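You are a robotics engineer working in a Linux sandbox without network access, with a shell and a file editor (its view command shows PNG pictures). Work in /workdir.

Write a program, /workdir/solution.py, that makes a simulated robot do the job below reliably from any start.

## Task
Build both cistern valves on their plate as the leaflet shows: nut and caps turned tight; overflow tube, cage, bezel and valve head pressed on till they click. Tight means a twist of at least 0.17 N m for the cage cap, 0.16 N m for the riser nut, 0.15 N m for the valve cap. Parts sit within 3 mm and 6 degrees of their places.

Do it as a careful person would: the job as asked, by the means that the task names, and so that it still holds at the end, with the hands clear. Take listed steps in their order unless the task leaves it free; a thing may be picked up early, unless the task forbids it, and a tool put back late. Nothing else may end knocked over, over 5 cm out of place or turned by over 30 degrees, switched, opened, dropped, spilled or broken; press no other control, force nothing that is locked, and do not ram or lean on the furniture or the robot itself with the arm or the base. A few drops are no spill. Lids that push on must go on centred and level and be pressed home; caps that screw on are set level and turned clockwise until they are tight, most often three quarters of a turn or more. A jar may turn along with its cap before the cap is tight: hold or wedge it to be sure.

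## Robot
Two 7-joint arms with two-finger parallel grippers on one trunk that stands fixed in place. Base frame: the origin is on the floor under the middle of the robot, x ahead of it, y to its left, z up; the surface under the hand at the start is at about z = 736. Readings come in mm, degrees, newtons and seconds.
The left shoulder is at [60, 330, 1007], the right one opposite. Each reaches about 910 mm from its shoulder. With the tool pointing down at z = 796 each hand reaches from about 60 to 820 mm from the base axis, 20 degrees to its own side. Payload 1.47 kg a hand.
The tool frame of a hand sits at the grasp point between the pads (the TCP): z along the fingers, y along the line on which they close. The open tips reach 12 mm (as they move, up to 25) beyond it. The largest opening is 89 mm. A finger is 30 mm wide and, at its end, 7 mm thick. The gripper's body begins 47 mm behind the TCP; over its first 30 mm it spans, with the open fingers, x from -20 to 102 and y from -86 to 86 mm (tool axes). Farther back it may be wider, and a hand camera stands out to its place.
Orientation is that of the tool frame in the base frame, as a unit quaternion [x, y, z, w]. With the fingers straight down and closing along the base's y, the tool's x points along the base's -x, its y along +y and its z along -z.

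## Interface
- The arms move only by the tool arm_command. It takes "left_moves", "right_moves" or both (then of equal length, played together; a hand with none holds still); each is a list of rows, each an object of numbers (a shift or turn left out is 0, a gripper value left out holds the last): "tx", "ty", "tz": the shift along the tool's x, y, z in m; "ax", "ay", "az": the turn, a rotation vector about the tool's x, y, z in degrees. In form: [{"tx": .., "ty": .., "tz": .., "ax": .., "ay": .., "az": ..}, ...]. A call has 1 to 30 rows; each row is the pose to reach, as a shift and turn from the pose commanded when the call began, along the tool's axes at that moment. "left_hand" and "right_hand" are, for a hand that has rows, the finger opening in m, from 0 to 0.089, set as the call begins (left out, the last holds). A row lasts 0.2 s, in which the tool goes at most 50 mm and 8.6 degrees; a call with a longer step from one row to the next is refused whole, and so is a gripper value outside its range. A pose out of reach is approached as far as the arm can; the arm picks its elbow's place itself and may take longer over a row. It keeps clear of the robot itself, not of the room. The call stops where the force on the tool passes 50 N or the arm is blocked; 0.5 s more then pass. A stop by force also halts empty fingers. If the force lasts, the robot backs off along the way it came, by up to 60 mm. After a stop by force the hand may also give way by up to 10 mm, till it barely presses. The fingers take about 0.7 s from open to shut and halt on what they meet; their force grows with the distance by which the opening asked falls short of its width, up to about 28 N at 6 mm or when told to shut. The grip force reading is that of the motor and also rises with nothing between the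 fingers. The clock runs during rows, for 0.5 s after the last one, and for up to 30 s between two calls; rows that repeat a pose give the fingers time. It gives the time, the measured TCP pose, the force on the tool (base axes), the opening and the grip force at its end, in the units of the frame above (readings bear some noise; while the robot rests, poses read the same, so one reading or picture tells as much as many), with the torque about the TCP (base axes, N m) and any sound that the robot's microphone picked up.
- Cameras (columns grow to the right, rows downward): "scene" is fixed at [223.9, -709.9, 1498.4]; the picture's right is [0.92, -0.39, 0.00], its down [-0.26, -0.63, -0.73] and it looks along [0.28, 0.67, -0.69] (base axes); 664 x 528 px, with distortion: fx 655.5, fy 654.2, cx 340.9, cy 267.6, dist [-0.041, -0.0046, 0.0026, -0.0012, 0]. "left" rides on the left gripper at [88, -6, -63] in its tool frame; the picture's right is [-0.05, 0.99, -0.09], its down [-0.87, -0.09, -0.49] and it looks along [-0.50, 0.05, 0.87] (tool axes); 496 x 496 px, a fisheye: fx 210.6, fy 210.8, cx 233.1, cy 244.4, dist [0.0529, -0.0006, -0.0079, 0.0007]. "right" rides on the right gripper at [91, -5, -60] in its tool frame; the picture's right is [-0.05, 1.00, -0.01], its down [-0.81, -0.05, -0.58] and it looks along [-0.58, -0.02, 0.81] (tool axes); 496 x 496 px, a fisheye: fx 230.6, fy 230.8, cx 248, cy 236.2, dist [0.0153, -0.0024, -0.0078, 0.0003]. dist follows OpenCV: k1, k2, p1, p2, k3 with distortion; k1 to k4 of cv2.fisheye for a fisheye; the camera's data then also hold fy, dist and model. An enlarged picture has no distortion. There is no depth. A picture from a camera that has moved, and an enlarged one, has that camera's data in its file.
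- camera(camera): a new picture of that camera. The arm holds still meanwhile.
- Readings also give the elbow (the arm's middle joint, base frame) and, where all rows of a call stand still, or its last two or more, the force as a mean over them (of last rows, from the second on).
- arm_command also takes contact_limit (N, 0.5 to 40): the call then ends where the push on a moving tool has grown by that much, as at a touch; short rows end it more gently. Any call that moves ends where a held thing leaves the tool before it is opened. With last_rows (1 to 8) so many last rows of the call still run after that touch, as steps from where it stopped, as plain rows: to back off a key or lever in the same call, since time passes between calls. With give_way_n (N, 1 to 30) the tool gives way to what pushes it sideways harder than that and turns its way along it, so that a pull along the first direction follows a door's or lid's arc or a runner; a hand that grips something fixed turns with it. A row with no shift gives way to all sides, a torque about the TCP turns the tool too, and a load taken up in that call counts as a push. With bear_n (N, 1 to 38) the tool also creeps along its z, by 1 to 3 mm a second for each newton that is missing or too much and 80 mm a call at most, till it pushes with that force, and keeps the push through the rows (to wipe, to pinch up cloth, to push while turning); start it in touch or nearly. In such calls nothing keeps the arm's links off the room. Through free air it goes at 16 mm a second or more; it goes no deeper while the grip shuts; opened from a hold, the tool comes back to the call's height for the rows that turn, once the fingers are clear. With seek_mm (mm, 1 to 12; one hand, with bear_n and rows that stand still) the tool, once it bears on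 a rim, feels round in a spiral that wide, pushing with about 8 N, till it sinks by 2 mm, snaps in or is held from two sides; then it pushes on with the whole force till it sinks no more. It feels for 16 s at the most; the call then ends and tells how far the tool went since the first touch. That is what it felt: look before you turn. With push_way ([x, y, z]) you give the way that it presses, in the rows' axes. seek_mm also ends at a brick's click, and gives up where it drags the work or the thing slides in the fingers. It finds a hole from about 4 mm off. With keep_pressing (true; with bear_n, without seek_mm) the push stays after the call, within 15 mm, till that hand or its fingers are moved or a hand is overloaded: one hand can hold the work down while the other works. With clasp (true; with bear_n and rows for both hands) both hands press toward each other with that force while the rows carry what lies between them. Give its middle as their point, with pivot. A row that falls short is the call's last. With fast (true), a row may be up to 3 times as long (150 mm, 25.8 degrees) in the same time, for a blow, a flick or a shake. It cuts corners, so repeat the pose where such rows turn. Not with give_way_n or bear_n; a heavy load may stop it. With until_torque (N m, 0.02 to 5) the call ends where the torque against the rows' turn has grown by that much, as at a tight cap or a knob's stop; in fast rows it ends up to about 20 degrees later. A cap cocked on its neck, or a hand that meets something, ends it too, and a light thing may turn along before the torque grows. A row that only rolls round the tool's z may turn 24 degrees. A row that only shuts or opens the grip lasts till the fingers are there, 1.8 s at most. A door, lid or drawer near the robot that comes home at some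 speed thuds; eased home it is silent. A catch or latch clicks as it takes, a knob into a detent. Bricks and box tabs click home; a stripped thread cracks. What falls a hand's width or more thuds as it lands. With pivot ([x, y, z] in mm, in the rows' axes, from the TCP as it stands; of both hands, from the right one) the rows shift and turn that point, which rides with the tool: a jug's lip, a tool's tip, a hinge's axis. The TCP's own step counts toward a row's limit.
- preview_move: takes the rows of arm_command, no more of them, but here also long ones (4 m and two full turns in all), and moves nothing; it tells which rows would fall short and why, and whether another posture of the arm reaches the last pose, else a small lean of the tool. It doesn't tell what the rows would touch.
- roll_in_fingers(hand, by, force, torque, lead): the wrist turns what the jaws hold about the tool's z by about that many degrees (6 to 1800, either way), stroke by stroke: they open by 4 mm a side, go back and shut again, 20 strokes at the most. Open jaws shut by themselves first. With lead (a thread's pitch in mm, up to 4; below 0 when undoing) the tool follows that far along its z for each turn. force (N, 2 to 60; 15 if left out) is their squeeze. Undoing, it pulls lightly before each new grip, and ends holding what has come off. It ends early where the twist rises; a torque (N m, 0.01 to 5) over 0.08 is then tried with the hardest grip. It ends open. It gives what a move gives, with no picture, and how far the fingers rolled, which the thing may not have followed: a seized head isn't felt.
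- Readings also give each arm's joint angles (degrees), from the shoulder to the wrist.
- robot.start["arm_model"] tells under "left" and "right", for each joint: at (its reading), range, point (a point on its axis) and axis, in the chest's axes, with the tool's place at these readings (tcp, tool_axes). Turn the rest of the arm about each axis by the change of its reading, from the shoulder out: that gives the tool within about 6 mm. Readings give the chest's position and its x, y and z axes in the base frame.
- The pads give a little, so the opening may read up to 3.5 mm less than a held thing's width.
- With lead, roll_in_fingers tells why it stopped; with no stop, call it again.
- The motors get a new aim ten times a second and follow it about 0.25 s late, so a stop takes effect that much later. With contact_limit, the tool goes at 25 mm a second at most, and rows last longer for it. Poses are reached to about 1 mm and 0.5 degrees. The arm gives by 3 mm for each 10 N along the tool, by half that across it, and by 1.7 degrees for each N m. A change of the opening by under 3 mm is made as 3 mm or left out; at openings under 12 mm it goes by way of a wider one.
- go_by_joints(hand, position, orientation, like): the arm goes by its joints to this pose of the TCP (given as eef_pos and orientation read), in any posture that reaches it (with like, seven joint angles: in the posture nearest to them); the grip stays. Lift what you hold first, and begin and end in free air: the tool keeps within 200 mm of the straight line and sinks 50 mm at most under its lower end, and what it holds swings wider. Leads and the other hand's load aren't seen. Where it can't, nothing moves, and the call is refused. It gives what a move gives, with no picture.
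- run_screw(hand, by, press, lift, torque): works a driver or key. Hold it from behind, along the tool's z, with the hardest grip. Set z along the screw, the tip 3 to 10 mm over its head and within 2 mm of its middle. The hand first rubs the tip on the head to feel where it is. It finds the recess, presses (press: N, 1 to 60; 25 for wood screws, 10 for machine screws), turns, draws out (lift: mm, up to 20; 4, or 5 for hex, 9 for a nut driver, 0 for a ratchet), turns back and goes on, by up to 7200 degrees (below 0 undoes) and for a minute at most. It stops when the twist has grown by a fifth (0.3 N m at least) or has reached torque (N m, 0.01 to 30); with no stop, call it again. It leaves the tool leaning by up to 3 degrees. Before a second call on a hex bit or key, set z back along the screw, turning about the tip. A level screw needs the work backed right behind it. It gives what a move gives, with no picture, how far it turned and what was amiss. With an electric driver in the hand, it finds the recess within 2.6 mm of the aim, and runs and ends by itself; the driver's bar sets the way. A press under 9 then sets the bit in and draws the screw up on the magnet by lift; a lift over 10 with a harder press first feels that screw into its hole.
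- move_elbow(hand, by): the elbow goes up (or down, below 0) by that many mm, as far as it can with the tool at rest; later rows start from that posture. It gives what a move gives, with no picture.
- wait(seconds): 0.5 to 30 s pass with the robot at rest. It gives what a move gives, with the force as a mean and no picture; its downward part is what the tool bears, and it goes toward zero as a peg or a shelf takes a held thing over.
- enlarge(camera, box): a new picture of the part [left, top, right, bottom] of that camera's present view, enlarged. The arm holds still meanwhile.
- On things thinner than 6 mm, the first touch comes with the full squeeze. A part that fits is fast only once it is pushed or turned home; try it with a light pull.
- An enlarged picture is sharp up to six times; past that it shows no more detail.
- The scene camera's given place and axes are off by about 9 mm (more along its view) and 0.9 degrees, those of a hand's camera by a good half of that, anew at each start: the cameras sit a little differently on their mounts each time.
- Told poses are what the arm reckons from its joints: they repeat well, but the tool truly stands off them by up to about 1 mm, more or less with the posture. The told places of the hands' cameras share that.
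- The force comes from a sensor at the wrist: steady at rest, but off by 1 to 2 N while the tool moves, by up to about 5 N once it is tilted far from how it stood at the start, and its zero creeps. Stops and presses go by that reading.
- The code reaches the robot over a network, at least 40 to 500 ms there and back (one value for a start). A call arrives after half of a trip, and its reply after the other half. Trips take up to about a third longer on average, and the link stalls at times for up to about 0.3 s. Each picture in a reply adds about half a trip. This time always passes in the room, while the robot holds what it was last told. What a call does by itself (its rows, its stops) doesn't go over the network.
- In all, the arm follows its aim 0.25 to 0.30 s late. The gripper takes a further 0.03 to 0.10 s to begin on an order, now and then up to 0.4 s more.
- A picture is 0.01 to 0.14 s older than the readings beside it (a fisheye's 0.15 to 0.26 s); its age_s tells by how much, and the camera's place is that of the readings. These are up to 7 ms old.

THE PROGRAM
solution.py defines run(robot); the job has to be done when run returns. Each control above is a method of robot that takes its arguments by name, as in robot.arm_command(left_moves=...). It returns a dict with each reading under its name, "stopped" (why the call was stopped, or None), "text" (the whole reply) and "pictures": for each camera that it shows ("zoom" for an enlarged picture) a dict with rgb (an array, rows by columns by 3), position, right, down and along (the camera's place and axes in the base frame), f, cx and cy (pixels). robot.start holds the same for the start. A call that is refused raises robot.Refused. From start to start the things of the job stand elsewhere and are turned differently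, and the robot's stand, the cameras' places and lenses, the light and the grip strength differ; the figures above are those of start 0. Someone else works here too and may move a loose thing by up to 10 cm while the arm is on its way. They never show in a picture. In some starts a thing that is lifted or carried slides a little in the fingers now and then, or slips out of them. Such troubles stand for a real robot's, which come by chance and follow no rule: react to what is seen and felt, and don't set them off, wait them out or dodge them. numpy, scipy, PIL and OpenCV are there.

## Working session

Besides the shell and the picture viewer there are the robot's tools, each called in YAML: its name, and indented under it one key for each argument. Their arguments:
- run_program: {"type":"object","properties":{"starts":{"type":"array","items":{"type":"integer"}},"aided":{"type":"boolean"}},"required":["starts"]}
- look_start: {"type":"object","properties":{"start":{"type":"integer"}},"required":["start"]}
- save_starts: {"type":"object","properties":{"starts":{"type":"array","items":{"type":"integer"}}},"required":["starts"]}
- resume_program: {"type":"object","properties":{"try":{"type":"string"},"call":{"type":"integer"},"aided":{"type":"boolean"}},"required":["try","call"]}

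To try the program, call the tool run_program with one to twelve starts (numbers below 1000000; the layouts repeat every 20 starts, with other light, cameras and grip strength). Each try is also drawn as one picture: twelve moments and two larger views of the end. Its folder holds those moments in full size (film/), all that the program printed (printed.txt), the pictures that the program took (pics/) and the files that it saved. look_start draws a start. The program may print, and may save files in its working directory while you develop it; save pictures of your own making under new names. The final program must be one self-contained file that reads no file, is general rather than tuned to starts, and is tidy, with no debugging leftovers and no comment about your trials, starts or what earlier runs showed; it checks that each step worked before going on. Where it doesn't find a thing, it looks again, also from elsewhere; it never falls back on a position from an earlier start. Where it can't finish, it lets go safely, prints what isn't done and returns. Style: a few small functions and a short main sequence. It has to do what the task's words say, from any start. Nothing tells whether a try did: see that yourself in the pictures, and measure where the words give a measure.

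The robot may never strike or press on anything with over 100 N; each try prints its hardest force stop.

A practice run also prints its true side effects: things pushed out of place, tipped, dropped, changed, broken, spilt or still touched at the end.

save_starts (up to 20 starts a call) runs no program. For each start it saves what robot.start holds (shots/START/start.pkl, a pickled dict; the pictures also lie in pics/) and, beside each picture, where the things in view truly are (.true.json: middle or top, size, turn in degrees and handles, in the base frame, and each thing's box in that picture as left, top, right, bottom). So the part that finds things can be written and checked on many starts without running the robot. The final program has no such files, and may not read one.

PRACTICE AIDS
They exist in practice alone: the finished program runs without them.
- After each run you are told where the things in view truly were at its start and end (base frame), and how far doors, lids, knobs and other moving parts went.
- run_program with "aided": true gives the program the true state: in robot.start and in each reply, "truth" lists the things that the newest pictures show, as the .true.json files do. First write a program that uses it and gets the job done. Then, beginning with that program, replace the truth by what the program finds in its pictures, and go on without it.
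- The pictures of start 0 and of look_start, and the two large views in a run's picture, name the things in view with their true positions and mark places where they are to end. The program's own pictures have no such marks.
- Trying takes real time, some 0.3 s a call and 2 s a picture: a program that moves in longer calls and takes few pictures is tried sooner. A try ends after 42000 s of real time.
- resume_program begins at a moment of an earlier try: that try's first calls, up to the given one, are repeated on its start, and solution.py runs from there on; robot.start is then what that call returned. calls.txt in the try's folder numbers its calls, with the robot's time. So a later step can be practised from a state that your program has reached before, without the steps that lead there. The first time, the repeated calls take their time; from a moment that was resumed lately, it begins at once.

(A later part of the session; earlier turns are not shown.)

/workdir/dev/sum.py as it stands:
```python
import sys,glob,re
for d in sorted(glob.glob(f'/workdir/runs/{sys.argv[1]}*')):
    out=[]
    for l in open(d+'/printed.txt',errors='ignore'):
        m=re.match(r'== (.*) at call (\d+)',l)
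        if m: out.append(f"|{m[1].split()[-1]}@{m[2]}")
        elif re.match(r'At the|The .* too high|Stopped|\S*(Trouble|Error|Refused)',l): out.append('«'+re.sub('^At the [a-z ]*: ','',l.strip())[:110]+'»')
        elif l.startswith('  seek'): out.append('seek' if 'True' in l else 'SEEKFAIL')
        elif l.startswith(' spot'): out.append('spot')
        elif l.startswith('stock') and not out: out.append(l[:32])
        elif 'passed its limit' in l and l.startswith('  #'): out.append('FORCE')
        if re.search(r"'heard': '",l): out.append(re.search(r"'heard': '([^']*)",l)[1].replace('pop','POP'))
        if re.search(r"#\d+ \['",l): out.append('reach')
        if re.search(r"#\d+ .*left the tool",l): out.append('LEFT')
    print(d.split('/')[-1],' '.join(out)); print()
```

run_program:
  starts: [50,25,48,49,44,45,47,51,52,54,55,57]
  aided: true

```text
start 50: the program ran to its end; ended at 2410 s after 1360 calls; force stops 0; side effects: fill float is still touched; picture: runs/077_start50/film.png
truly, at the start (base frame, mm): outlet seal middle [563.0, 167.0, 742.0], turned 16.0 degrees; half flush float middle [370.0, -270.0, 746.0], turned -14.0 degrees; float spacer middle [404.0, 110.0, 742.0], turned -101.0 degrees; full flush float middle [354.0, -52.0, 742.0], turned -44.0 degrees; ring button middle [300.0, -243.0, 745.0], turned -81.0 degrees; centre button middle [248.0, -513.0, 747.0], turned 99.0 degrees; cone washer middle [427.0, 31.0, 738.0], turned -43.0 degrees; grit filter middle [523.0, -202.0, 744.0], turned -166.0 degrees; riser pipe middle [248.0, -281.0, 778.0], turned -99.0 degrees; float stop middle [318.0, 106.0, 740.0], turned -136.0 degrees; fill float middle [268.0, -386.0, 754.0], turned 114.0 degrees; diaphragm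 middle [561.0, -481.0, 741.0], turned -126.0 degrees; overflow tube middle [376.0, 282.0, 750.0], turned 138.0 degrees; valve cage middle [709.0, 197.0, 766.0], turned 41.0 degrees; cage cap middle [607.0, -36.0, 746.0], turned 145.0 degrees; button bezel middle [324.0, -139.0, 748.0], turned -134.0 degrees
truly, at the end (base frame, mm): outlet seal middle [470.0, -63.0, 759.0], turned -90.0 degrees; half flush float middle [470.0, -62.0, 797.0], turned 16.0 degrees; float spacer middle [470.0, -63.0, 817.0], turned -116.0 degrees; full flush float middle [470.0, -63.0, 834.0], turned -40.0 degrees; ring button middle [300.0, -243.0, 745.0], turned -81.0 degrees; centre button middle [248.0, -513.0, 747.0], turned 99.0 degrees; cone washer middle [459.0, -185.0, 766.0], turned 16.0 degrees; grit filter middle [459.0, -184.0, 799.0], turned -166.0 degrees; riser pipe middle [458.0, -185.0, 814.0], turned -84.0 degrees; float stop middle [458.0, -184.0, 784.0], turned -151.0 degrees; fill float middle [187.0, -324.0, 745.0], turned -101.0 degrees; diaphragm middle [561.0, -481.0, 741.0], turned -126.0 degrees; overflow tube middle [470.0, -63.0, 807.0], turned 31.0 degrees; valve cage middle [709.0, 197.0, 766.0], turned 41.0 degrees; cage cap middle [607.0, -36.0, 746.0], turned 145.0 degrees; button bezel middle [324.0, -139.0, 748.0], turned -134.0 degrees

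start 25: the program ran to its end; ended at 2274 s after 1391 calls; force stops 0; side effects: none; picture: runs/077_start25/film.png
truly, at the start (base frame, mm): outlet seal middle [533.0, 129.0, 752.0], turned -153.0 degrees; half flush float middle [397.0, 85.0, 756.0], turned 148.0 degrees; float spacer middle [541.0, 370.0, 752.0], turned -80.0 degrees; full flush float middle [375.0, -247.0, 752.0], turned 143.0 degrees; ring button middle [492.0, 261.0, 755.0], turned 78.0 degrees; centre button middle [732.0, 258.0, 757.0], turned 27.0 degrees; cone washer middle [336.0, -113.0, 747.0], turned 177.0 degrees; grit filter middle [641.0, -75.0, 754.0], turned 11.0 degrees; riser pipe middle [378.0, 0.0, 791.0], turned 64.0 degrees; float stop middle [394.0, -303.0, 750.0], turned 3.0 degrees; fill float middle [459.0, -252.0, 765.0], turned -107.0 degrees; diaphragm middle [368.0, -520.0, 751.0], turned -155.0 degrees; overflow tube middle [644.0, -188.0, 761.0], turned -21.0 degrees; valve cage middle [611.0, 259.0, 779.0], turned 96.0 degrees; cage cap middle [617.0, -454.0, 756.0], turned 152.0 degrees; button bezel middle [341.0, 240.0, 758.0], turned 8.0 degrees
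truly, at the end (base frame, mm): outlet seal middle [514.0, -4.0, 771.0], turned -80.0 degrees; half flush float middle [514.0, -3.0, 812.0], turned 119.0 degrees; float spacer middle [514.0, -3.0, 835.0], turned -95.0 degrees; full flush float middle [514.0, -3.0, 853.0], turned 173.0 degrees; ring button middle [492.0, 261.0, 755.0], turned 78.0 degrees; centre button middle [732.0, 258.0, 757.0], turned 27.0 degrees; cone washer middle [508.0, -138.0, 778.0], turned -173.0 degrees; grit filter middle [508.0, -138.0, 814.0], turned -20.0 degrees; riser pipe middle [508.0, -138.0, 831.0], turned 34.0 degrees; float stop middle [508.0, -139.0, 798.0], turned -54.0 degrees; fill float middle [508.0, -138.0, 827.0], turned -121.0 degrees; diaphragm middle [368.0, -520.0, 751.0], turned -155.0 degrees; overflow tube middle [514.0, -4.0, 824.0], turned 126.0 degrees; valve cage middle [514.0, -3.0, 827.0], turned 78.0 degrees; cage cap middle [617.0, -454.0, 756.0], turned 152.0 degrees; button bezel middle [341.0, 240.0, 758.0], turned 8.0 degrees

start 48: the program ran to its end; ended at 2785 s after 1710 calls; force stops 0; side effects: none; picture: runs/077_start48/film.png
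truly, at the start (base frame, mm): outlet seal middle [616.0, 458.0, 748.0], turned 127.0 degrees; half flush float middle [390.0, 365.0, 752.0], turned 165.0 degrees; float spacer middle [477.0, -144.0, 748.0], turned -40.0 degrees; full flush float middle [725.0, -257.0, 748.0], turned -131.0 degrees; ring button middle [500.0, -201.0, 751.0], turned 85.0 degrees; centre button middle [422.0, -22.0, 753.0], turned 160.0 degrees; cone washer middle [366.0, 208.0, 743.0], turned 41.0 degrees; grit filter middle [442.0, 113.0, 750.0], turned -53.0 degrees; riser pipe middle [644.0, -83.0, 787.0], turned -3.0 degrees; float stop middle [340.0, 506.0, 746.0], turned -143.0 degrees; fill float middle [654.0, -159.0, 760.0], turned -154.0 degrees; diaphragm middle [635.0, 127.0, 747.0], turned -98.0 degrees; overflow tube middle [687.0, 66.0, 757.0], turned -143.0 degrees; valve cage middle [741.0, 411.0, 774.0], turned -28.0 degrees; cage cap middle [420.0, -282.0, 751.0], turned -85.0 degrees; button bezel middle [722.0, 106.0, 754.0], turned -160.0 degrees
truly, at the end (base frame, mm): outlet seal middle [543.0, 144.0, 766.0], turned -52.0 degrees; half flush float middle [542.0, 144.0, 807.0], turned 135.0 degrees; float spacer middle [543.0, 144.0, 830.0], turned 7.0 degrees; full flush float middle [542.0, 144.0, 848.0], turned -56.0 degrees; ring button middle [542.0, 144.0, 916.0], turned 144.0 degrees; centre button middle [542.0, 144.0, 917.0], turned 174.0 degrees; cone washer middle [543.0, 11.0, 773.0], turned 93.0 degrees; grit filter middle [543.0, 10.0, 810.0], turned -83.0 degrees; riser pipe middle [542.0, 10.0, 826.0], turned -50.0 degrees; float stop middle [542.0, 10.0, 793.0], turned -159.0 degrees; fill float middle [543.0, 11.0, 822.0], turned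 -94.0 degrees; diaphragm middle [542.0, 11.0, 888.0], turned -130.0 degrees; overflow tube middle [543.0, 144.0, 819.0], turned 174.0 degrees; valve cage middle [542.0, 144.0, 822.0], turned 69.0 degrees; cage cap middle [542.0, 144.0, 886.0], turned -89.0 degrees; button bezel middle [542.0, 144.0, 904.0], turned -21.0 degrees

start 49: the program ran to its end; ended at 2479 s after 1849 calls; force stops 0; side effects: none; picture: runs/077_start49/film.png
truly, at the start (base frame, mm): outlet seal middle [397.0, 26.0, 754.0], turned -98.0 degrees; half flush float middle [420.0, -207.0, 758.0], turned 87.0 degrees; float spacer middle [585.0, 111.0, 754.0], turned -86.0 degrees; full flush float middle [275.0, 458.0, 754.0], turned 107.0 degrees; ring button middle [621.0, -9.0, 757.0], turned 128.0 degrees; centre button middle [287.0, 311.0, 758.0], turned 120.0 degrees; cone washer middle [503.0, -106.0, 749.0], turned -44.0 degrees; grit filter middle [370.0, 246.0, 756.0], turned 58.0 degrees; riser pipe middle [445.0, -310.0, 790.0], turned 45.0 degrees; float stop middle [362.0, -301.0, 752.0], turned 54.0 degrees; fill float middle [583.0, -444.0, 765.0], turned 115.0 degrees; diaphragm middle [301.0, -47.0, 753.0], turned -157.0 degrees; overflow tube middle [517.0, 385.0, 762.0], turned 147.0 degrees; valve cage middle [615.0, 542.0, 778.0], turned 100.0 degrees; cage cap middle [484.0, 286.0, 757.0], turned 171.0 degrees; button bezel middle [379.0, 124.0, 760.0], turned -73.0 degrees
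truly, at the end (base frame, mm): outlet seal middle [482.0, 113.0, 771.0], turned -51.0 degrees; half flush float middle [482.0, 113.0, 810.0], turned 117.0 degrees; float spacer middle [482.0, 113.0, 831.0], turned -131.0 degrees; full flush float middle [482.0, 113.0, 848.0], turned 47.0 degrees; ring button middle [483.0, 113.0, 911.0], turned 128.0 degrees; centre button middle [483.0, 114.0, 913.0], turned 93.0 degrees; cone washer middle [496.0, -12.0, 778.0], turned 6.0 degrees; grit filter middle [495.0, -12.0, 812.0], turned 59.0 degrees; riser pipe middle [496.0, -13.0, 827.0], turned 73.0 degrees; float stop middle [495.0, -12.0, 796.0], turned 85.0 degrees; fill float middle [495.0, -13.0, 823.0], turned -139.0 degrees; diaphragm middle [496.0, -13.0, 886.0], turned -175.0 degrees; overflow tube middle [482.0, 113.0, 820.0], turned 30.0 degrees; valve cage middle [482.0, 113.0, 823.0], turned 153.0 degrees; cage cap middle [482.0, 113.0, 884.0], turned 35.0 degrees; button bezel middle [482.0, 113.0, 901.0], turned 79.0 degrees

start 44: the program ran to its end; ended at 2293 s after 1561 calls; force stops 0; side effects: none; picture: runs/077_start44/film.png
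truly, at the start (base frame, mm): outlet seal middle [400.0, 506.0, 754.0], turned 1.0 degrees; half flush float middle [344.0, 292.0, 758.0], turned -88.0 degrees; float spacer middle [301.0, 353.0, 754.0], turned 126.0 degrees; full flush float middle [550.0, 504.0, 754.0], turned -102.0 degrees; ring button middle [598.0, 378.0, 757.0], turned -110.0 degrees; centre button middle [410.0, 54.0, 759.0], turned -160.0 degrees; cone washer middle [312.0, -98.0, 749.0], turned -9.0 degrees; grit filter middle [420.0, 12.0, 756.0], turned -165.0 degrees; riser pipe middle [405.0, -268.0, 790.0], turned -152.0 degrees; float stop middle [320.0, -202.0, 752.0], turned 81.0 degrees; fill float middle [650.0, -284.0, 765.0], turned 108.0 degrees; diaphragm middle [351.0, -4.0, 753.0], turned -46.0 degrees; overflow tube middle [367.0, 139.0, 762.0], turned 156.0 degrees; valve cage middle [459.0, 361.0, 778.0], turned -88.0 degrees; cage cap middle [714.0, 505.0, 757.0], turned 72.0 degrees; button bezel middle [593.0, 101.0, 760.0], turned 35.0 degrees
truly, at the end (base frame, mm): outlet seal middle [492.0, 99.0, 771.0], turned -59.0 degrees; half flush float middle [492.0, 100.0, 809.0], turned -88.0 degrees; float spacer middle [492.0, 99.0, 830.0], turned 112.0 degrees; full flush float middle [491.0, 99.0, 847.0], turned -147.0 degrees; ring button middle [491.0, 100.0, 909.0], turned 161.0 degrees; centre button middle [491.0, 100.0, 911.0], turned -44.0 degrees; cone washer middle [488.0, -24.0, 778.0], turned 2.0 degrees; grit filter middle [488.0, -23.0, 811.0], turned -164.0 degrees; riser pipe middle [488.0, -24.0, 826.0], turned -120.0 degrees; float stop middle [488.0, -24.0, 796.0], turned 94.0 degrees; fill float middle [488.0, -23.0, 822.0], turned -177.0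 degrees; diaphragm middle [488.0, -24.0, 884.0], turned -77.0 degrees; overflow tube middle [491.0, 99.0, 820.0], turned -83.0 degrees; valve cage middle [491.0, 100.0, 823.0], turned 13.0 degrees; cage cap middle [491.0, 100.0, 882.0], turned -69.0 degrees; button bezel middle [491.0, 100.0, 899.0], turned 20.0 degrees

start 45: the program ran to its end; ended at 2432 s after 1808 calls; force stops 0; side effects: none; picture: runs/077_start45/film.png
truly, at the start (base frame, mm): outlet seal middle [533.0, 129.0, 752.0], turned -153.0 degrees; half flush float middle [397.0, 85.0, 756.0], turned 148.0 degrees; float spacer middle [541.0, 371.0, 752.0], turned -80.0 degrees; full flush float middle [375.0, -247.0, 752.0], turned 143.0 degrees; ring button middle [492.0, 261.0, 755.0], turned 78.0 degrees; centre button middle [732.0, 258.0, 757.0], turned 27.0 degrees; cone washer middle [336.0, -112.0, 747.0], turned 177.0 degrees; grit filter middle [641.0, -75.0, 754.0], turned 11.0 degrees; riser pipe middle [378.0, 0.0, 791.0], turned 64.0 degrees; float stop middle [394.0, -303.0, 750.0], turned 3.0 degrees; fill float middle [460.0, -251.0, 765.0], turned -107.0 degrees; diaphragm middle [368.0, -519.0, 751.0], turned -155.0 degrees; overflow tube middle [644.0, -188.0, 761.0], turned -21.0 degrees; valve cage middle [611.0, 259.0, 779.0], turned 96.0 degrees; cage cap middle [617.0, -454.0, 756.0], turned 152.0 degrees; button bezel middle [341.0, 240.0, 758.0], turned 8.0 degrees
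truly, at the end (base frame, mm): outlet seal middle [513.0, -3.0, 771.0], turned 129.0 degrees; half flush float middle [514.0, -3.0, 812.0], turned 119.0 degrees; float spacer middle [514.0, -3.0, 835.0], turned -111.0 degrees; full flush float middle [514.0, -2.0, 853.0], turned 176.0 degrees; ring button middle [514.0, -3.0, 921.0], turned 48.0 degrees; centre button middle [514.0, -4.0, 923.0], turned -134.0 degrees; cone washer middle [509.0, -138.0, 778.0], turned -173.0 degrees; grit filter middle [508.0, -138.0, 814.0], turned -19.0 degrees; riser pipe middle [509.0, -138.0, 831.0], turned -46.0 degrees; float stop middle [508.0, -138.0, 798.0], turned 59.0 degrees; fill float middle [508.0, -138.0, 827.0], turned 13.0 degrees; diaphragm middle [509.0, -138.0, 894.0], turned -98.0 degrees; overflow tube middle [513.0, -3.0, 824.0], turned 5.0 degrees; valve cage middle [514.0, -3.0, 827.0], turned -48.0 degrees; cage cap middle [514.0, -3.0, 891.0], turned -14.0 degrees; button bezel middle [514.0, -3.0, 910.0], turned -5.0 degrees

start 47: the program ran to its end; ended at 2506 s after 1754 calls; force stops 0; side effects: none; picture: runs/077_start47/film.png
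truly, at the start (base frame, mm): outlet seal middle [395.0, 400.0, 740.0], turned 55.0 degrees; half flush float middle [360.0, 116.0, 744.0], turned 1.0 degrees; float spacer middle [348.0, -565.0, 740.0], turned 172.0 degrees; full flush float middle [641.0, 251.0, 740.0], turned 135.0 degrees; ring button middle [426.0, 212.0, 743.0], turned -61.0 degrees; centre button middle [326.0, 224.0, 745.0], turned -158.0 degrees; cone washer middle [632.0, -124.0, 735.0], turned 83.0 degrees; grit filter middle [438.0, -74.0, 742.0], turned 109.0 degrees; riser pipe middle [586.0, -201.0, 779.0], turned -1.0 degrees; float stop middle [320.0, -141.0, 738.0], turned -40.0 degrees; fill float middle [376.0, -243.0, 752.0], turned 51.0 degrees; diaphragm middle [548.0, -477.0, 739.0], turned -166.0 degrees; overflow tube middle [719.0, 49.0, 749.0], turned 118.0 degrees; valve cage middle [756.0, 207.0, 766.0], turned -64.0 degrees; cage cap middle [550.0, -296.0, 744.0], turned -137.0 degrees; button bezel middle [433.0, 7.0, 747.0], turned 86.0 degrees
truly, at the end (base frame, mm): outlet seal middle [511.0, -21.0, 759.0], turned 10.0 degrees; half flush float middle [511.0, -21.0, 800.0], turned 1.0 degrees; full flush float middle [511.0, -20.0, 842.0], turned 151.0 degrees; ring button middle [511.0, -20.0, 910.0], turned -75.0 degrees; centre button middle [511.0, -20.0, 912.0], turned -172.0 degrees; cone washer middle [497.0, -156.0, 766.0], turned 21.0 degrees; grit filter middle [496.0, -156.0, 802.0], turned 94.0 degrees; riser pipe middle [496.0, -156.0, 819.0], turned 13.0 degrees; float stop middle [497.0, -156.0, 786.0], turned -102.0 degrees; fill float middle [497.0, -156.0, 815.0], turned 97.0 degrees; diaphragm middle [497.0, -156.0, 882.0], turned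 -122.0 degrees; overflow tube middle [511.0, -21.0, 812.0], turned 74.0 degrees; valve cage middle [510.0, -21.0, 815.0], turned -9.0 degrees; cage cap middle [510.0, -21.0, 880.0], turned 85.0 degrees; button bezel middle [510.0, -21.0, 899.0], turned -48.0 degrees; riser nut middle [497.0, -156.0, 766.0], turned -24.0 degrees

start 51: the program ran to its end; ended at 2391 s after 1701 calls; force stops 0; side effects: none; picture: runs/077_start51/film.png
truly, at the start (base frame, mm): outlet seal middle [624.0, -248.0, 743.0], turned 52.0 degrees; half flush float middle [734.0, -292.0, 747.0], turned -180.0 degrees; float spacer middle [481.0, -298.0, 743.0], turned 149.0 degrees; full flush float middle [721.0, 165.0, 742.0], turned -80.0 degrees; ring button middle [483.0, 307.0, 746.0], turned 101.0 degrees; centre button middle [693.0, 300.0, 747.0], turned -57.0 degrees; cone washer middle [516.0, -39.0, 738.0], turned 32.0 degrees; grit filter middle [700.0, -51.0, 745.0], turned 26.0 degrees; riser pipe middle [741.0, -115.0, 780.0], turned -112.0 degrees; float stop middle [435.0, -379.0, 741.0], turned -82.0 degrees; fill float middle [416.0, -446.0, 754.0], turned 95.0 degrees; diaphragm middle [812.0, 395.0, 742.0], turned 98.0 degrees; overflow tube middle [505.0, 31.0, 751.0], turned 131.0 degrees; valve cage middle [889.0, 180.0, 768.0], turned -78.0 degrees; cage cap middle [567.0, 233.0, 746.0], turned -138.0 degrees; button bezel middle [527.0, -96.0, 748.0], turned -168.0 degrees
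truly, at the end (base frame, mm): outlet seal middle [638.0, -27.0, 760.0], turned 172.0 degrees; half flush float middle [637.0, -27.0, 799.0], turned 151.0 degrees; float spacer middle [637.0, -27.0, 821.0], turned 150.0 degrees; full flush float middle [638.0, -27.0, 838.0], turned -81.0 degrees; ring button middle [638.0, -28.0, 903.0], turned 71.0 degrees; centre button middle [638.0, -28.0, 904.0], turned -59.0 degrees; cone washer middle [623.0, -154.0, 767.0], turned -64.0 degrees; grit filter middle [623.0, -154.0, 801.0], turned 42.0 degrees; riser pipe middle [623.0, -154.0, 817.0], turned -144.0 degrees; float stop middle [623.0, -154.0, 786.0], turned -127.0 degrees; fill float middle [623.0, -154.0, 813.0], turned -160.0 degrees; diaphragm middle [622.0, -154.0, 877.0], turned -14.0 degrees; overflow tube middle [638.0, -27.0, 810.0], turned 114.0 degrees; valve cage middle [637.0, -28.0, 813.0], turned -84.0 degrees; cage cap middle [637.0, -28.0, 875.0], turned -122.0 degrees; button bezel middle [637.0, -28.0, 892.0], turned 42.0 degrees

start 52: the program ran to its end; ended at 2156 s after 1644 calls; force stops 0; side effects: none; picture: runs/077_start52/film.png
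truly, at the start (base frame, mm): outlet seal middle [634.0, 477.0, 749.0], turned -86.0 degrees; half flush float middle [628.0, -197.0, 753.0], turned -120.0 degrees; float spacer middle [289.0, 360.0, 749.0], turned 113.0 degrees; full flush float middle [661.0, -356.0, 749.0], turned -156.0 degrees; ring button middle [413.0, 517.0, 752.0], turned -15.0 degrees; centre button middle [436.0, 387.0, 753.0], turned -49.0 degrees; cone washer middle [388.0, -163.0, 744.0], turned 155.0 degrees; grit filter middle [523.0, -306.0, 751.0], turned 47.0 degrees; riser pipe middle [325.0, -23.0, 785.0], turned 18.0 degrees; float stop middle [315.0, -190.0, 747.0], turned -161.0 degrees; fill float middle [502.0, 330.0, 760.0], turned -168.0 degrees; diaphragm middle [310.0, 22.0, 748.0], turned 179.0 degrees; overflow tube middle [295.0, 492.0, 757.0], turned 127.0 degrees; valve cage middle [605.0, 340.0, 799.0], turned -89.0 degrees; cage cap middle [737.0, -214.0, 752.0], turned -20.0 degrees; button bezel middle [351.0, -291.0, 755.0], turned 166.0 degrees
truly, at the end (base frame, mm): outlet seal middle [469.0, 85.0, 766.0], turned -131.0 degrees; half flush float middle [469.0, 84.0, 804.0], turned -60.0 degrees; float spacer middle [469.0, 84.0, 825.0], turned 38.0 degrees; full flush float middle [469.0, 84.0, 842.0], turned -111.0 degrees; ring button middle [469.0, 84.0, 905.0], turned -75.0 degrees; centre button middle [469.0, 84.0, 906.0], turned -98.0 degrees; cone washer middle [482.0, -40.0, 773.0], turned 169.0 degrees; grit filter middle [480.0, -40.0, 806.0], turned 77.0 degrees; riser pipe middle [481.0, -40.0, 821.0], turned 1.0 degrees; float stop middle [481.0, -40.0, 791.0], turned 171.0 degrees; fill float middle [481.0, -40.0, 818.0], turned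 -153.0 degrees; diaphragm middle [481.0, -41.0, 879.0], turned -164.0 degrees; overflow tube middle [469.0, 85.0, 815.0], turned 143.0 degrees; valve cage middle [469.0, 84.0, 818.0], turned -120.0 degrees; cage cap middle [469.0, 84.0, 877.0], turned 36.0 degrees; button bezel middle [469.0, 84.0, 894.0], turned -89.0 degrees

start 54: the program ran to its end; ended at 2043 s after 1506 calls; force stops 0; side effects: none; picture: runs/077_start54/film.png
truly, at the start (base frame, mm): outlet seal middle [602.0, -147.0, 756.0], turned 71.0 degrees; half flush float middle [595.0, 196.0, 760.0], turned 45.0 degrees; float spacer middle [420.0, -262.0, 756.0], turned -125.0 degrees; full flush float middle [318.0, -292.0, 756.0], turned -40.0 degrees; ring button middle [340.0, -110.0, 759.0], turned -8.0 degrees; centre button middle [551.0, -267.0, 761.0], turned 164.0 degrees; cone washer middle [441.0, -98.0, 752.0], turned 80.0 degrees; grit filter middle [288.0, -457.0, 758.0], turned -88.0 degrees; riser pipe middle [617.0, -345.0, 793.0], turned -54.0 degrees; float stop middle [503.0, 65.0, 754.0], turned 92.0 degrees; fill float middle [309.0, -361.0, 768.0], turned 166.0 degrees; diaphragm middle [511.0, 243.0, 755.0], turned 114.0 degrees; overflow tube middle [442.0, 260.0, 764.0], turned 180.0 degrees; valve cage middle [512.0, 429.0, 781.0], turned 24.0 degrees; cage cap middle [360.0, 337.0, 760.0], turned 123.0 degrees; button bezel middle [408.0, -561.0, 762.0], turned -133.0 degrees
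truly, at the end (base frame, mm): outlet seal middle [520.0, -40.0, 773.0], turned 114.0 degrees; half flush float middle [519.0, -40.0, 812.0], turned 16.0 degrees; float spacer middle [519.0, -41.0, 832.0], turned 176.0 degrees; full flush float middle [519.0, -40.0, 849.0], turned -85.0 degrees; ring button middle [520.0, -40.0, 912.0], turned -23.0 degrees; centre button middle [520.0, -40.0, 913.0], turned -93.0 degrees; cone washer middle [508.0, -163.0, 780.0], turned 91.0 degrees; riser pipe middle [508.0, -164.0, 829.0], turned -40.0 degrees; float stop middle [509.0, -163.0, 798.0], turned 32.0 degrees; fill float middle [509.0, -163.0, 825.0], turned 136.0 degrees; diaphragm middle [508.0, -164.0, 886.0], turned 63.0 degrees; overflow tube middle [520.0, -40.0, 822.0], turned 43.0 degrees; valve cage middle [519.0, -40.0, 825.0], turned 120.0 degrees; cage cap middle [519.0, -40.0, 885.0], turned -177.0 degrees; button bezel middle [519.0, -40.0, 901.0], turned -73.0 degrees; riser nut middle [509.0, -164.0, 780.0], turned -98.0 degrees

start 55: the program ran to its end; ended at 1945 s after 1130 calls; force stops 6, the hardest at 94 N; side effects: fill riser is still touched; fill collar is still touched; picture: runs/077_start55/film.png
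truly, at the start (base frame, mm): outlet seal middle [568.0, -288.0, 756.0], turned -83.0 degrees; half flush float middle [690.0, 582.0, 760.0], turned 0.0 degrees; float spacer middle [437.0, -20.0, 756.0], turned 2.0 degrees; full flush float middle [421.0, 110.0, 756.0], turned 158.0 degrees; ring button middle [484.0, 356.0, 759.0], turned 59.0 degrees; centre button middle [793.0, 349.0, 760.0], turned 55.0 degrees; cone washer middle [520.0, -213.0, 751.0], turned 30.0 degrees; grit filter middle [617.0, -133.0, 758.0], turned 69.0 degrees; riser pipe middle [737.0, -199.0, 793.0], turned -159.0 degrees; float stop middle [453.0, -366.0, 754.0], turned 150.0 degrees; fill float middle [710.0, 108.0, 767.0], turned 175.0 degrees; diaphragm middle [774.0, 5.0, 755.0], turned 5.0 degrees; overflow tube middle [441.0, 459.0, 764.0], turned -120.0 degrees; valve cage middle [849.0, 507.0, 781.0], turned -27.0 degrees; cage cap middle [500.0, 86.0, 759.0], turned -157.0 degrees; button bezel middle [605.0, 349.0, 762.0], turned 22.0 degrees
truly, at the end (base frame, mm): outlet seal middle [611.0, 153.0, 773.0], turned -34.0 degrees; half flush float middle [611.0, 153.0, 812.0], turned -45.0 degrees; float spacer middle [437.0, -20.0, 756.0], turned 2.0 degrees; full flush float middle [421.0, 110.0, 756.0], turned 158.0 degrees; ring button middle [484.0, 356.0, 759.0], turned 59.0 degrees; centre button middle [793.0, 349.0, 760.0], turned 55.0 degrees; cone washer middle [611.0, 26.0, 780.0], turned 110.0 degrees; grit filter middle [611.0, 26.0, 815.0], turned 84.0 degrees; riser pipe middle [613.0, 26.0, 831.0], turned -29.0 degrees; float stop middle [453.0, -366.0, 754.0], turned 150.0 degrees; fill float middle [710.0, 108.0, 767.0], turned 175.0 degrees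; diaphragm middle [774.0, 5.0, 755.0], turned 5.0 degrees; overflow tube middle [611.0, 153.0, 823.0], turned -59.0 degrees; valve cage middle [849.0, 507.0, 781.0], turned -27.0 degrees; cage cap middle [500.0, 86.0, 759.0], turned -157.0 degrees; button bezel middle [605.0, 349.0, 762.0], turned 22.0 degrees

start 57: the program ran to its end; ended at 2631 s after 1854 calls; force stops 0; side effects: none; picture: runs/077_start57/film.png
truly, at the start (base frame, mm): outlet seal middle [506.0, 224.0, 759.0], turned -142.0 degrees; half flush float middle [403.0, -168.0, 763.0], turned 96.0 degrees; float spacer middle [325.0, 458.0, 759.0], turned 171.0 degrees; full flush float middle [404.0, 96.0, 759.0], turned 57.0 degrees; ring button middle [427.0, -49.0, 762.0], turned -150.0 degrees; centre button middle [683.0, 386.0, 764.0], turned 21.0 degrees; cone washer middle [538.0, -133.0, 754.0], turned 175.0 degrees; grit filter middle [516.0, -243.0, 761.0], turned 165.0 degrees; riser pipe middle [452.0, -259.0, 799.0], turned 37.0 degrees; float stop middle [610.0, -103.0, 757.0], turned 71.0 degrees; fill float middle [618.0, 68.0, 771.0], turned 131.0 degrees; diaphragm middle [460.0, -147.0, 758.0], turned -81.0 degrees; overflow tube middle [629.0, 321.0, 767.0], turned 115.0 degrees; valve cage middle [509.0, 373.0, 786.0], turned -152.0 degrees; cage cap middle [327.0, 325.0, 763.0], turned 127.0 degrees; button bezel middle [677.0, -214.0, 765.0], turned -66.0 degrees
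truly, at the end (base frame, mm): outlet seal middle [524.0, 115.0, 778.0], turned -89.0 degrees; half flush float middle [523.0, 114.0, 819.0], turned 111.0 degrees; float spacer middle [523.0, 115.0, 842.0], turned 112.0 degrees; full flush float middle [523.0, 114.0, 861.0], turned -77.0 degrees; ring button middle [523.0, 113.0, 929.0], turned 0.0 degrees; centre button middle [523.0, 113.0, 931.0], turned -7.0 degrees; cone washer middle [522.0, -21.0, 785.0], turned -148.0 degrees; grit filter middle [522.0, -21.0, 822.0], turned -165.0 degrees; riser pipe middle [522.0, -22.0, 838.0], turned 59.0 degrees; float stop middle [522.0, -21.0, 805.0], turned 146.0 degrees; fill float middle [522.0, -21.0, 834.0], turned 85.0 degrees; diaphragm middle [521.0, -23.0, 901.0], turned -55.0 degrees; overflow tube middle [524.0, 115.0, 831.0], turned 114.0 degrees; valve cage middle [523.0, 114.0, 834.0], turned 27.0 degrees; cage cap middle [523.0, 114.0, 899.0], turned 125.0 degrees; button bezel middle [523.0, 114.0, 918.0], turned 24.0 degrees
```

```bash
cd /workdir && for r in 076 077; do python dev/sum.py $r | sed 's/|[a-z]*@[0-9]* \(|[a-z]*@[0-9]* \)*\(|[a-z]*@[0-9]*\)/\2/g' | grep . ; done; grep -l "click is missing" runs/07[67]*/printed.txt
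```

```text
076_start53 stock 19 level 740.1 scale 0.992 |seal@195 LEFT LEFT |tube@293 spot snap |cage@972 spot spot snap |head@1073 snap |bezel@1296 seek snap |button@1555 LEFT «the left arm was stopped on its way.» spot LEFT «the left arm was stopped on its way.» spot |end@1697
077_start25 stock 19 level 739.1 scale 1.078 |seal@189 LEFT LEFT LEFT |filter@261 seek |tube@315 spot snap |stop@902 seek seek seek seek |float@1039 «the fill float is not where it was.» |cage@1107 spot snap |head@1191 LEFT «the right arm was stopped on its way.» «the fingers missed the valve head.» «the fingers missed the valve head.» «the fingers missed the valve head.» «the fingers missed the valve head.» «the fingers missed the valve head.» «the fingers missed the valve head.» «<run_path>.Trouble: the valve head could not be fitted»
077_start44 stock 19 level 740.1 scale 0.987 |seal@186 «the outlet seal is not where it was.» |tube@315 spot snap |float@851 seek |cage@942 spot snap |head@1021 snap |bezel@1254 snap |end@1559
077_start45 stock 19 level 739.1 scale 1.076 |washer@124 LEFT |seal@186 «the outlet seal is not where it was.» LEFT |filter@267 seek |tube@325 spot snap |pipe@412 LEFT «the left arm was stopped on its way.» spot |nut@568 thud LEFT «the left arm was stopped on its way.» LEFT «the right arm did not get where it should.» spot «the riser nut is not where it was.» |cage@1137 spot snap LEFT |head@1239 snap |bezel@1465 snap LEFT |end@1806
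077_start47 stock 19 level 739.1 scale 1.084 |seal@195 LEFT |filter@254 seek |tube@313 spot snap |nut@477 reach |cage@1068 spot spot snap |head@1173 snap |bezel@1406 snap |end@1752
077_start48 stock 19 level 739.2 scale 1.070 |washer@125 LEFT LEFT |tube@339 spot snap |spacer@826 seek |cage@1007 spot spot snap |head@1108 snap |cap@1155 POP snap |bezel@1359 POP snap LEFT snap |end@1708
077_start49 stock 19 level 740.0 scale 1.004 |seal@187 LEFT |filter@248 «the grit filter is not where it was.» seek |tube@382 spot seek snap |nut@549 reach reach |cage@1108 spot snap |head@1192 snap |cap@1245 POP «a snap fit came loose.» snap POP «a snap fit came loose.» snap |bezel@1499 snap |end@1846
077_start50 stock 19 level 740.2 scale 0.982 |seal@199 LEFT LEFT |tube@301 spot snap |spacer@750 seek |float@881 thud LEFT «the right arm was stopped on its way.» «the fill float is not where it was.» «the fill float is nowhere to be seen.» «the fill float is nowhere to be seen.» «the fill float is nowhere to be seen.» «the fill float is nowhere to be seen.» «the fill float is nowhere to be seen.» «<run_path>.Trouble: the fill float could not be fitted»
077_start51 stock 19 level 739.8 scale 1.020 |washer@126 LEFT |seal@192 LEFT |tube@300 spot snap |nut@472 reach reach |cage@886 spot spot snap LEFT LEFT |head@1019 «the valve head is not where it was.» snap |cap@1091 POP «a snap fit came loose.» snap |diaphragm@1275 spot |bezel@1341 snap |cap@1394 spot |end@1699
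077_start52 stock 19 level 740.1 scale 0.995 |washer@125 «the cone washer is not where it was.» |seal@213 LEFT |tube@329 spot snap |spacer@778 seek |cage@954 seek snap LEFT |head@1036 snap |cap@1081 POP «a snap fit came loose.» snap |bezel@1309 snap |end@1642
077_start54 stock 19 level 740.1 scale 0.990 |washer@127 LEFT |tube@293 spot seek snap |nut@463 reach reach reach |cage@892 spot snap |head@976 snap |bezel@1203 snap |end@1504
077_start55 stock 19 level 739.8 scale 1.021 |washer@128 «the cone washer did not come along.» LEFT LEFT |seal@226 spot |filter@301 seek |tube@363 spot snap |nut@538 reach reach reach reach reach reach reach reach reach reach LEFT «The riser nut sits too high.» reach reach reach reach reach reach reach reach reach reach reach reach reach reach «row 1 steps farther than a row can; nothing moved.» reach reach FORCE «the riser nut is nowhere to be seen.» reach reach reach reach reach reach reach reach FORCE reach FORCE reach reach reach reach reach reach reach reach «row 1 steps farther than a row can; nothing moved.» reach reach FORCE FORCE reach reach reach reach reach reach reach reach reach reach reach reach reach reach reach reach reach reach reach reach reach reach «row 1 steps farther than a row can; nothing moved.» reach reach «the riser nut is nowhere to be seen.» reach reach reach reach reach LEFT reach «row 1 steps farther than a row can; nothing moved.» «<run_path>.Trouble: the riser nut could not be fitted» FORCE «<run_path>.Trouble: the right arm was stopped on its way»
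077_start57 stock 19 level 739.1 scale 1.084 |tube@294 spot spot thud LEFT «the left arm was stopped on its way.» spot snap |cage@1056 spot seek SEEKFAIL «the valve cage does not go on.» spot snap |head@1270 snap |bezel@1494 POP snap LEFT snap |end@1852
```

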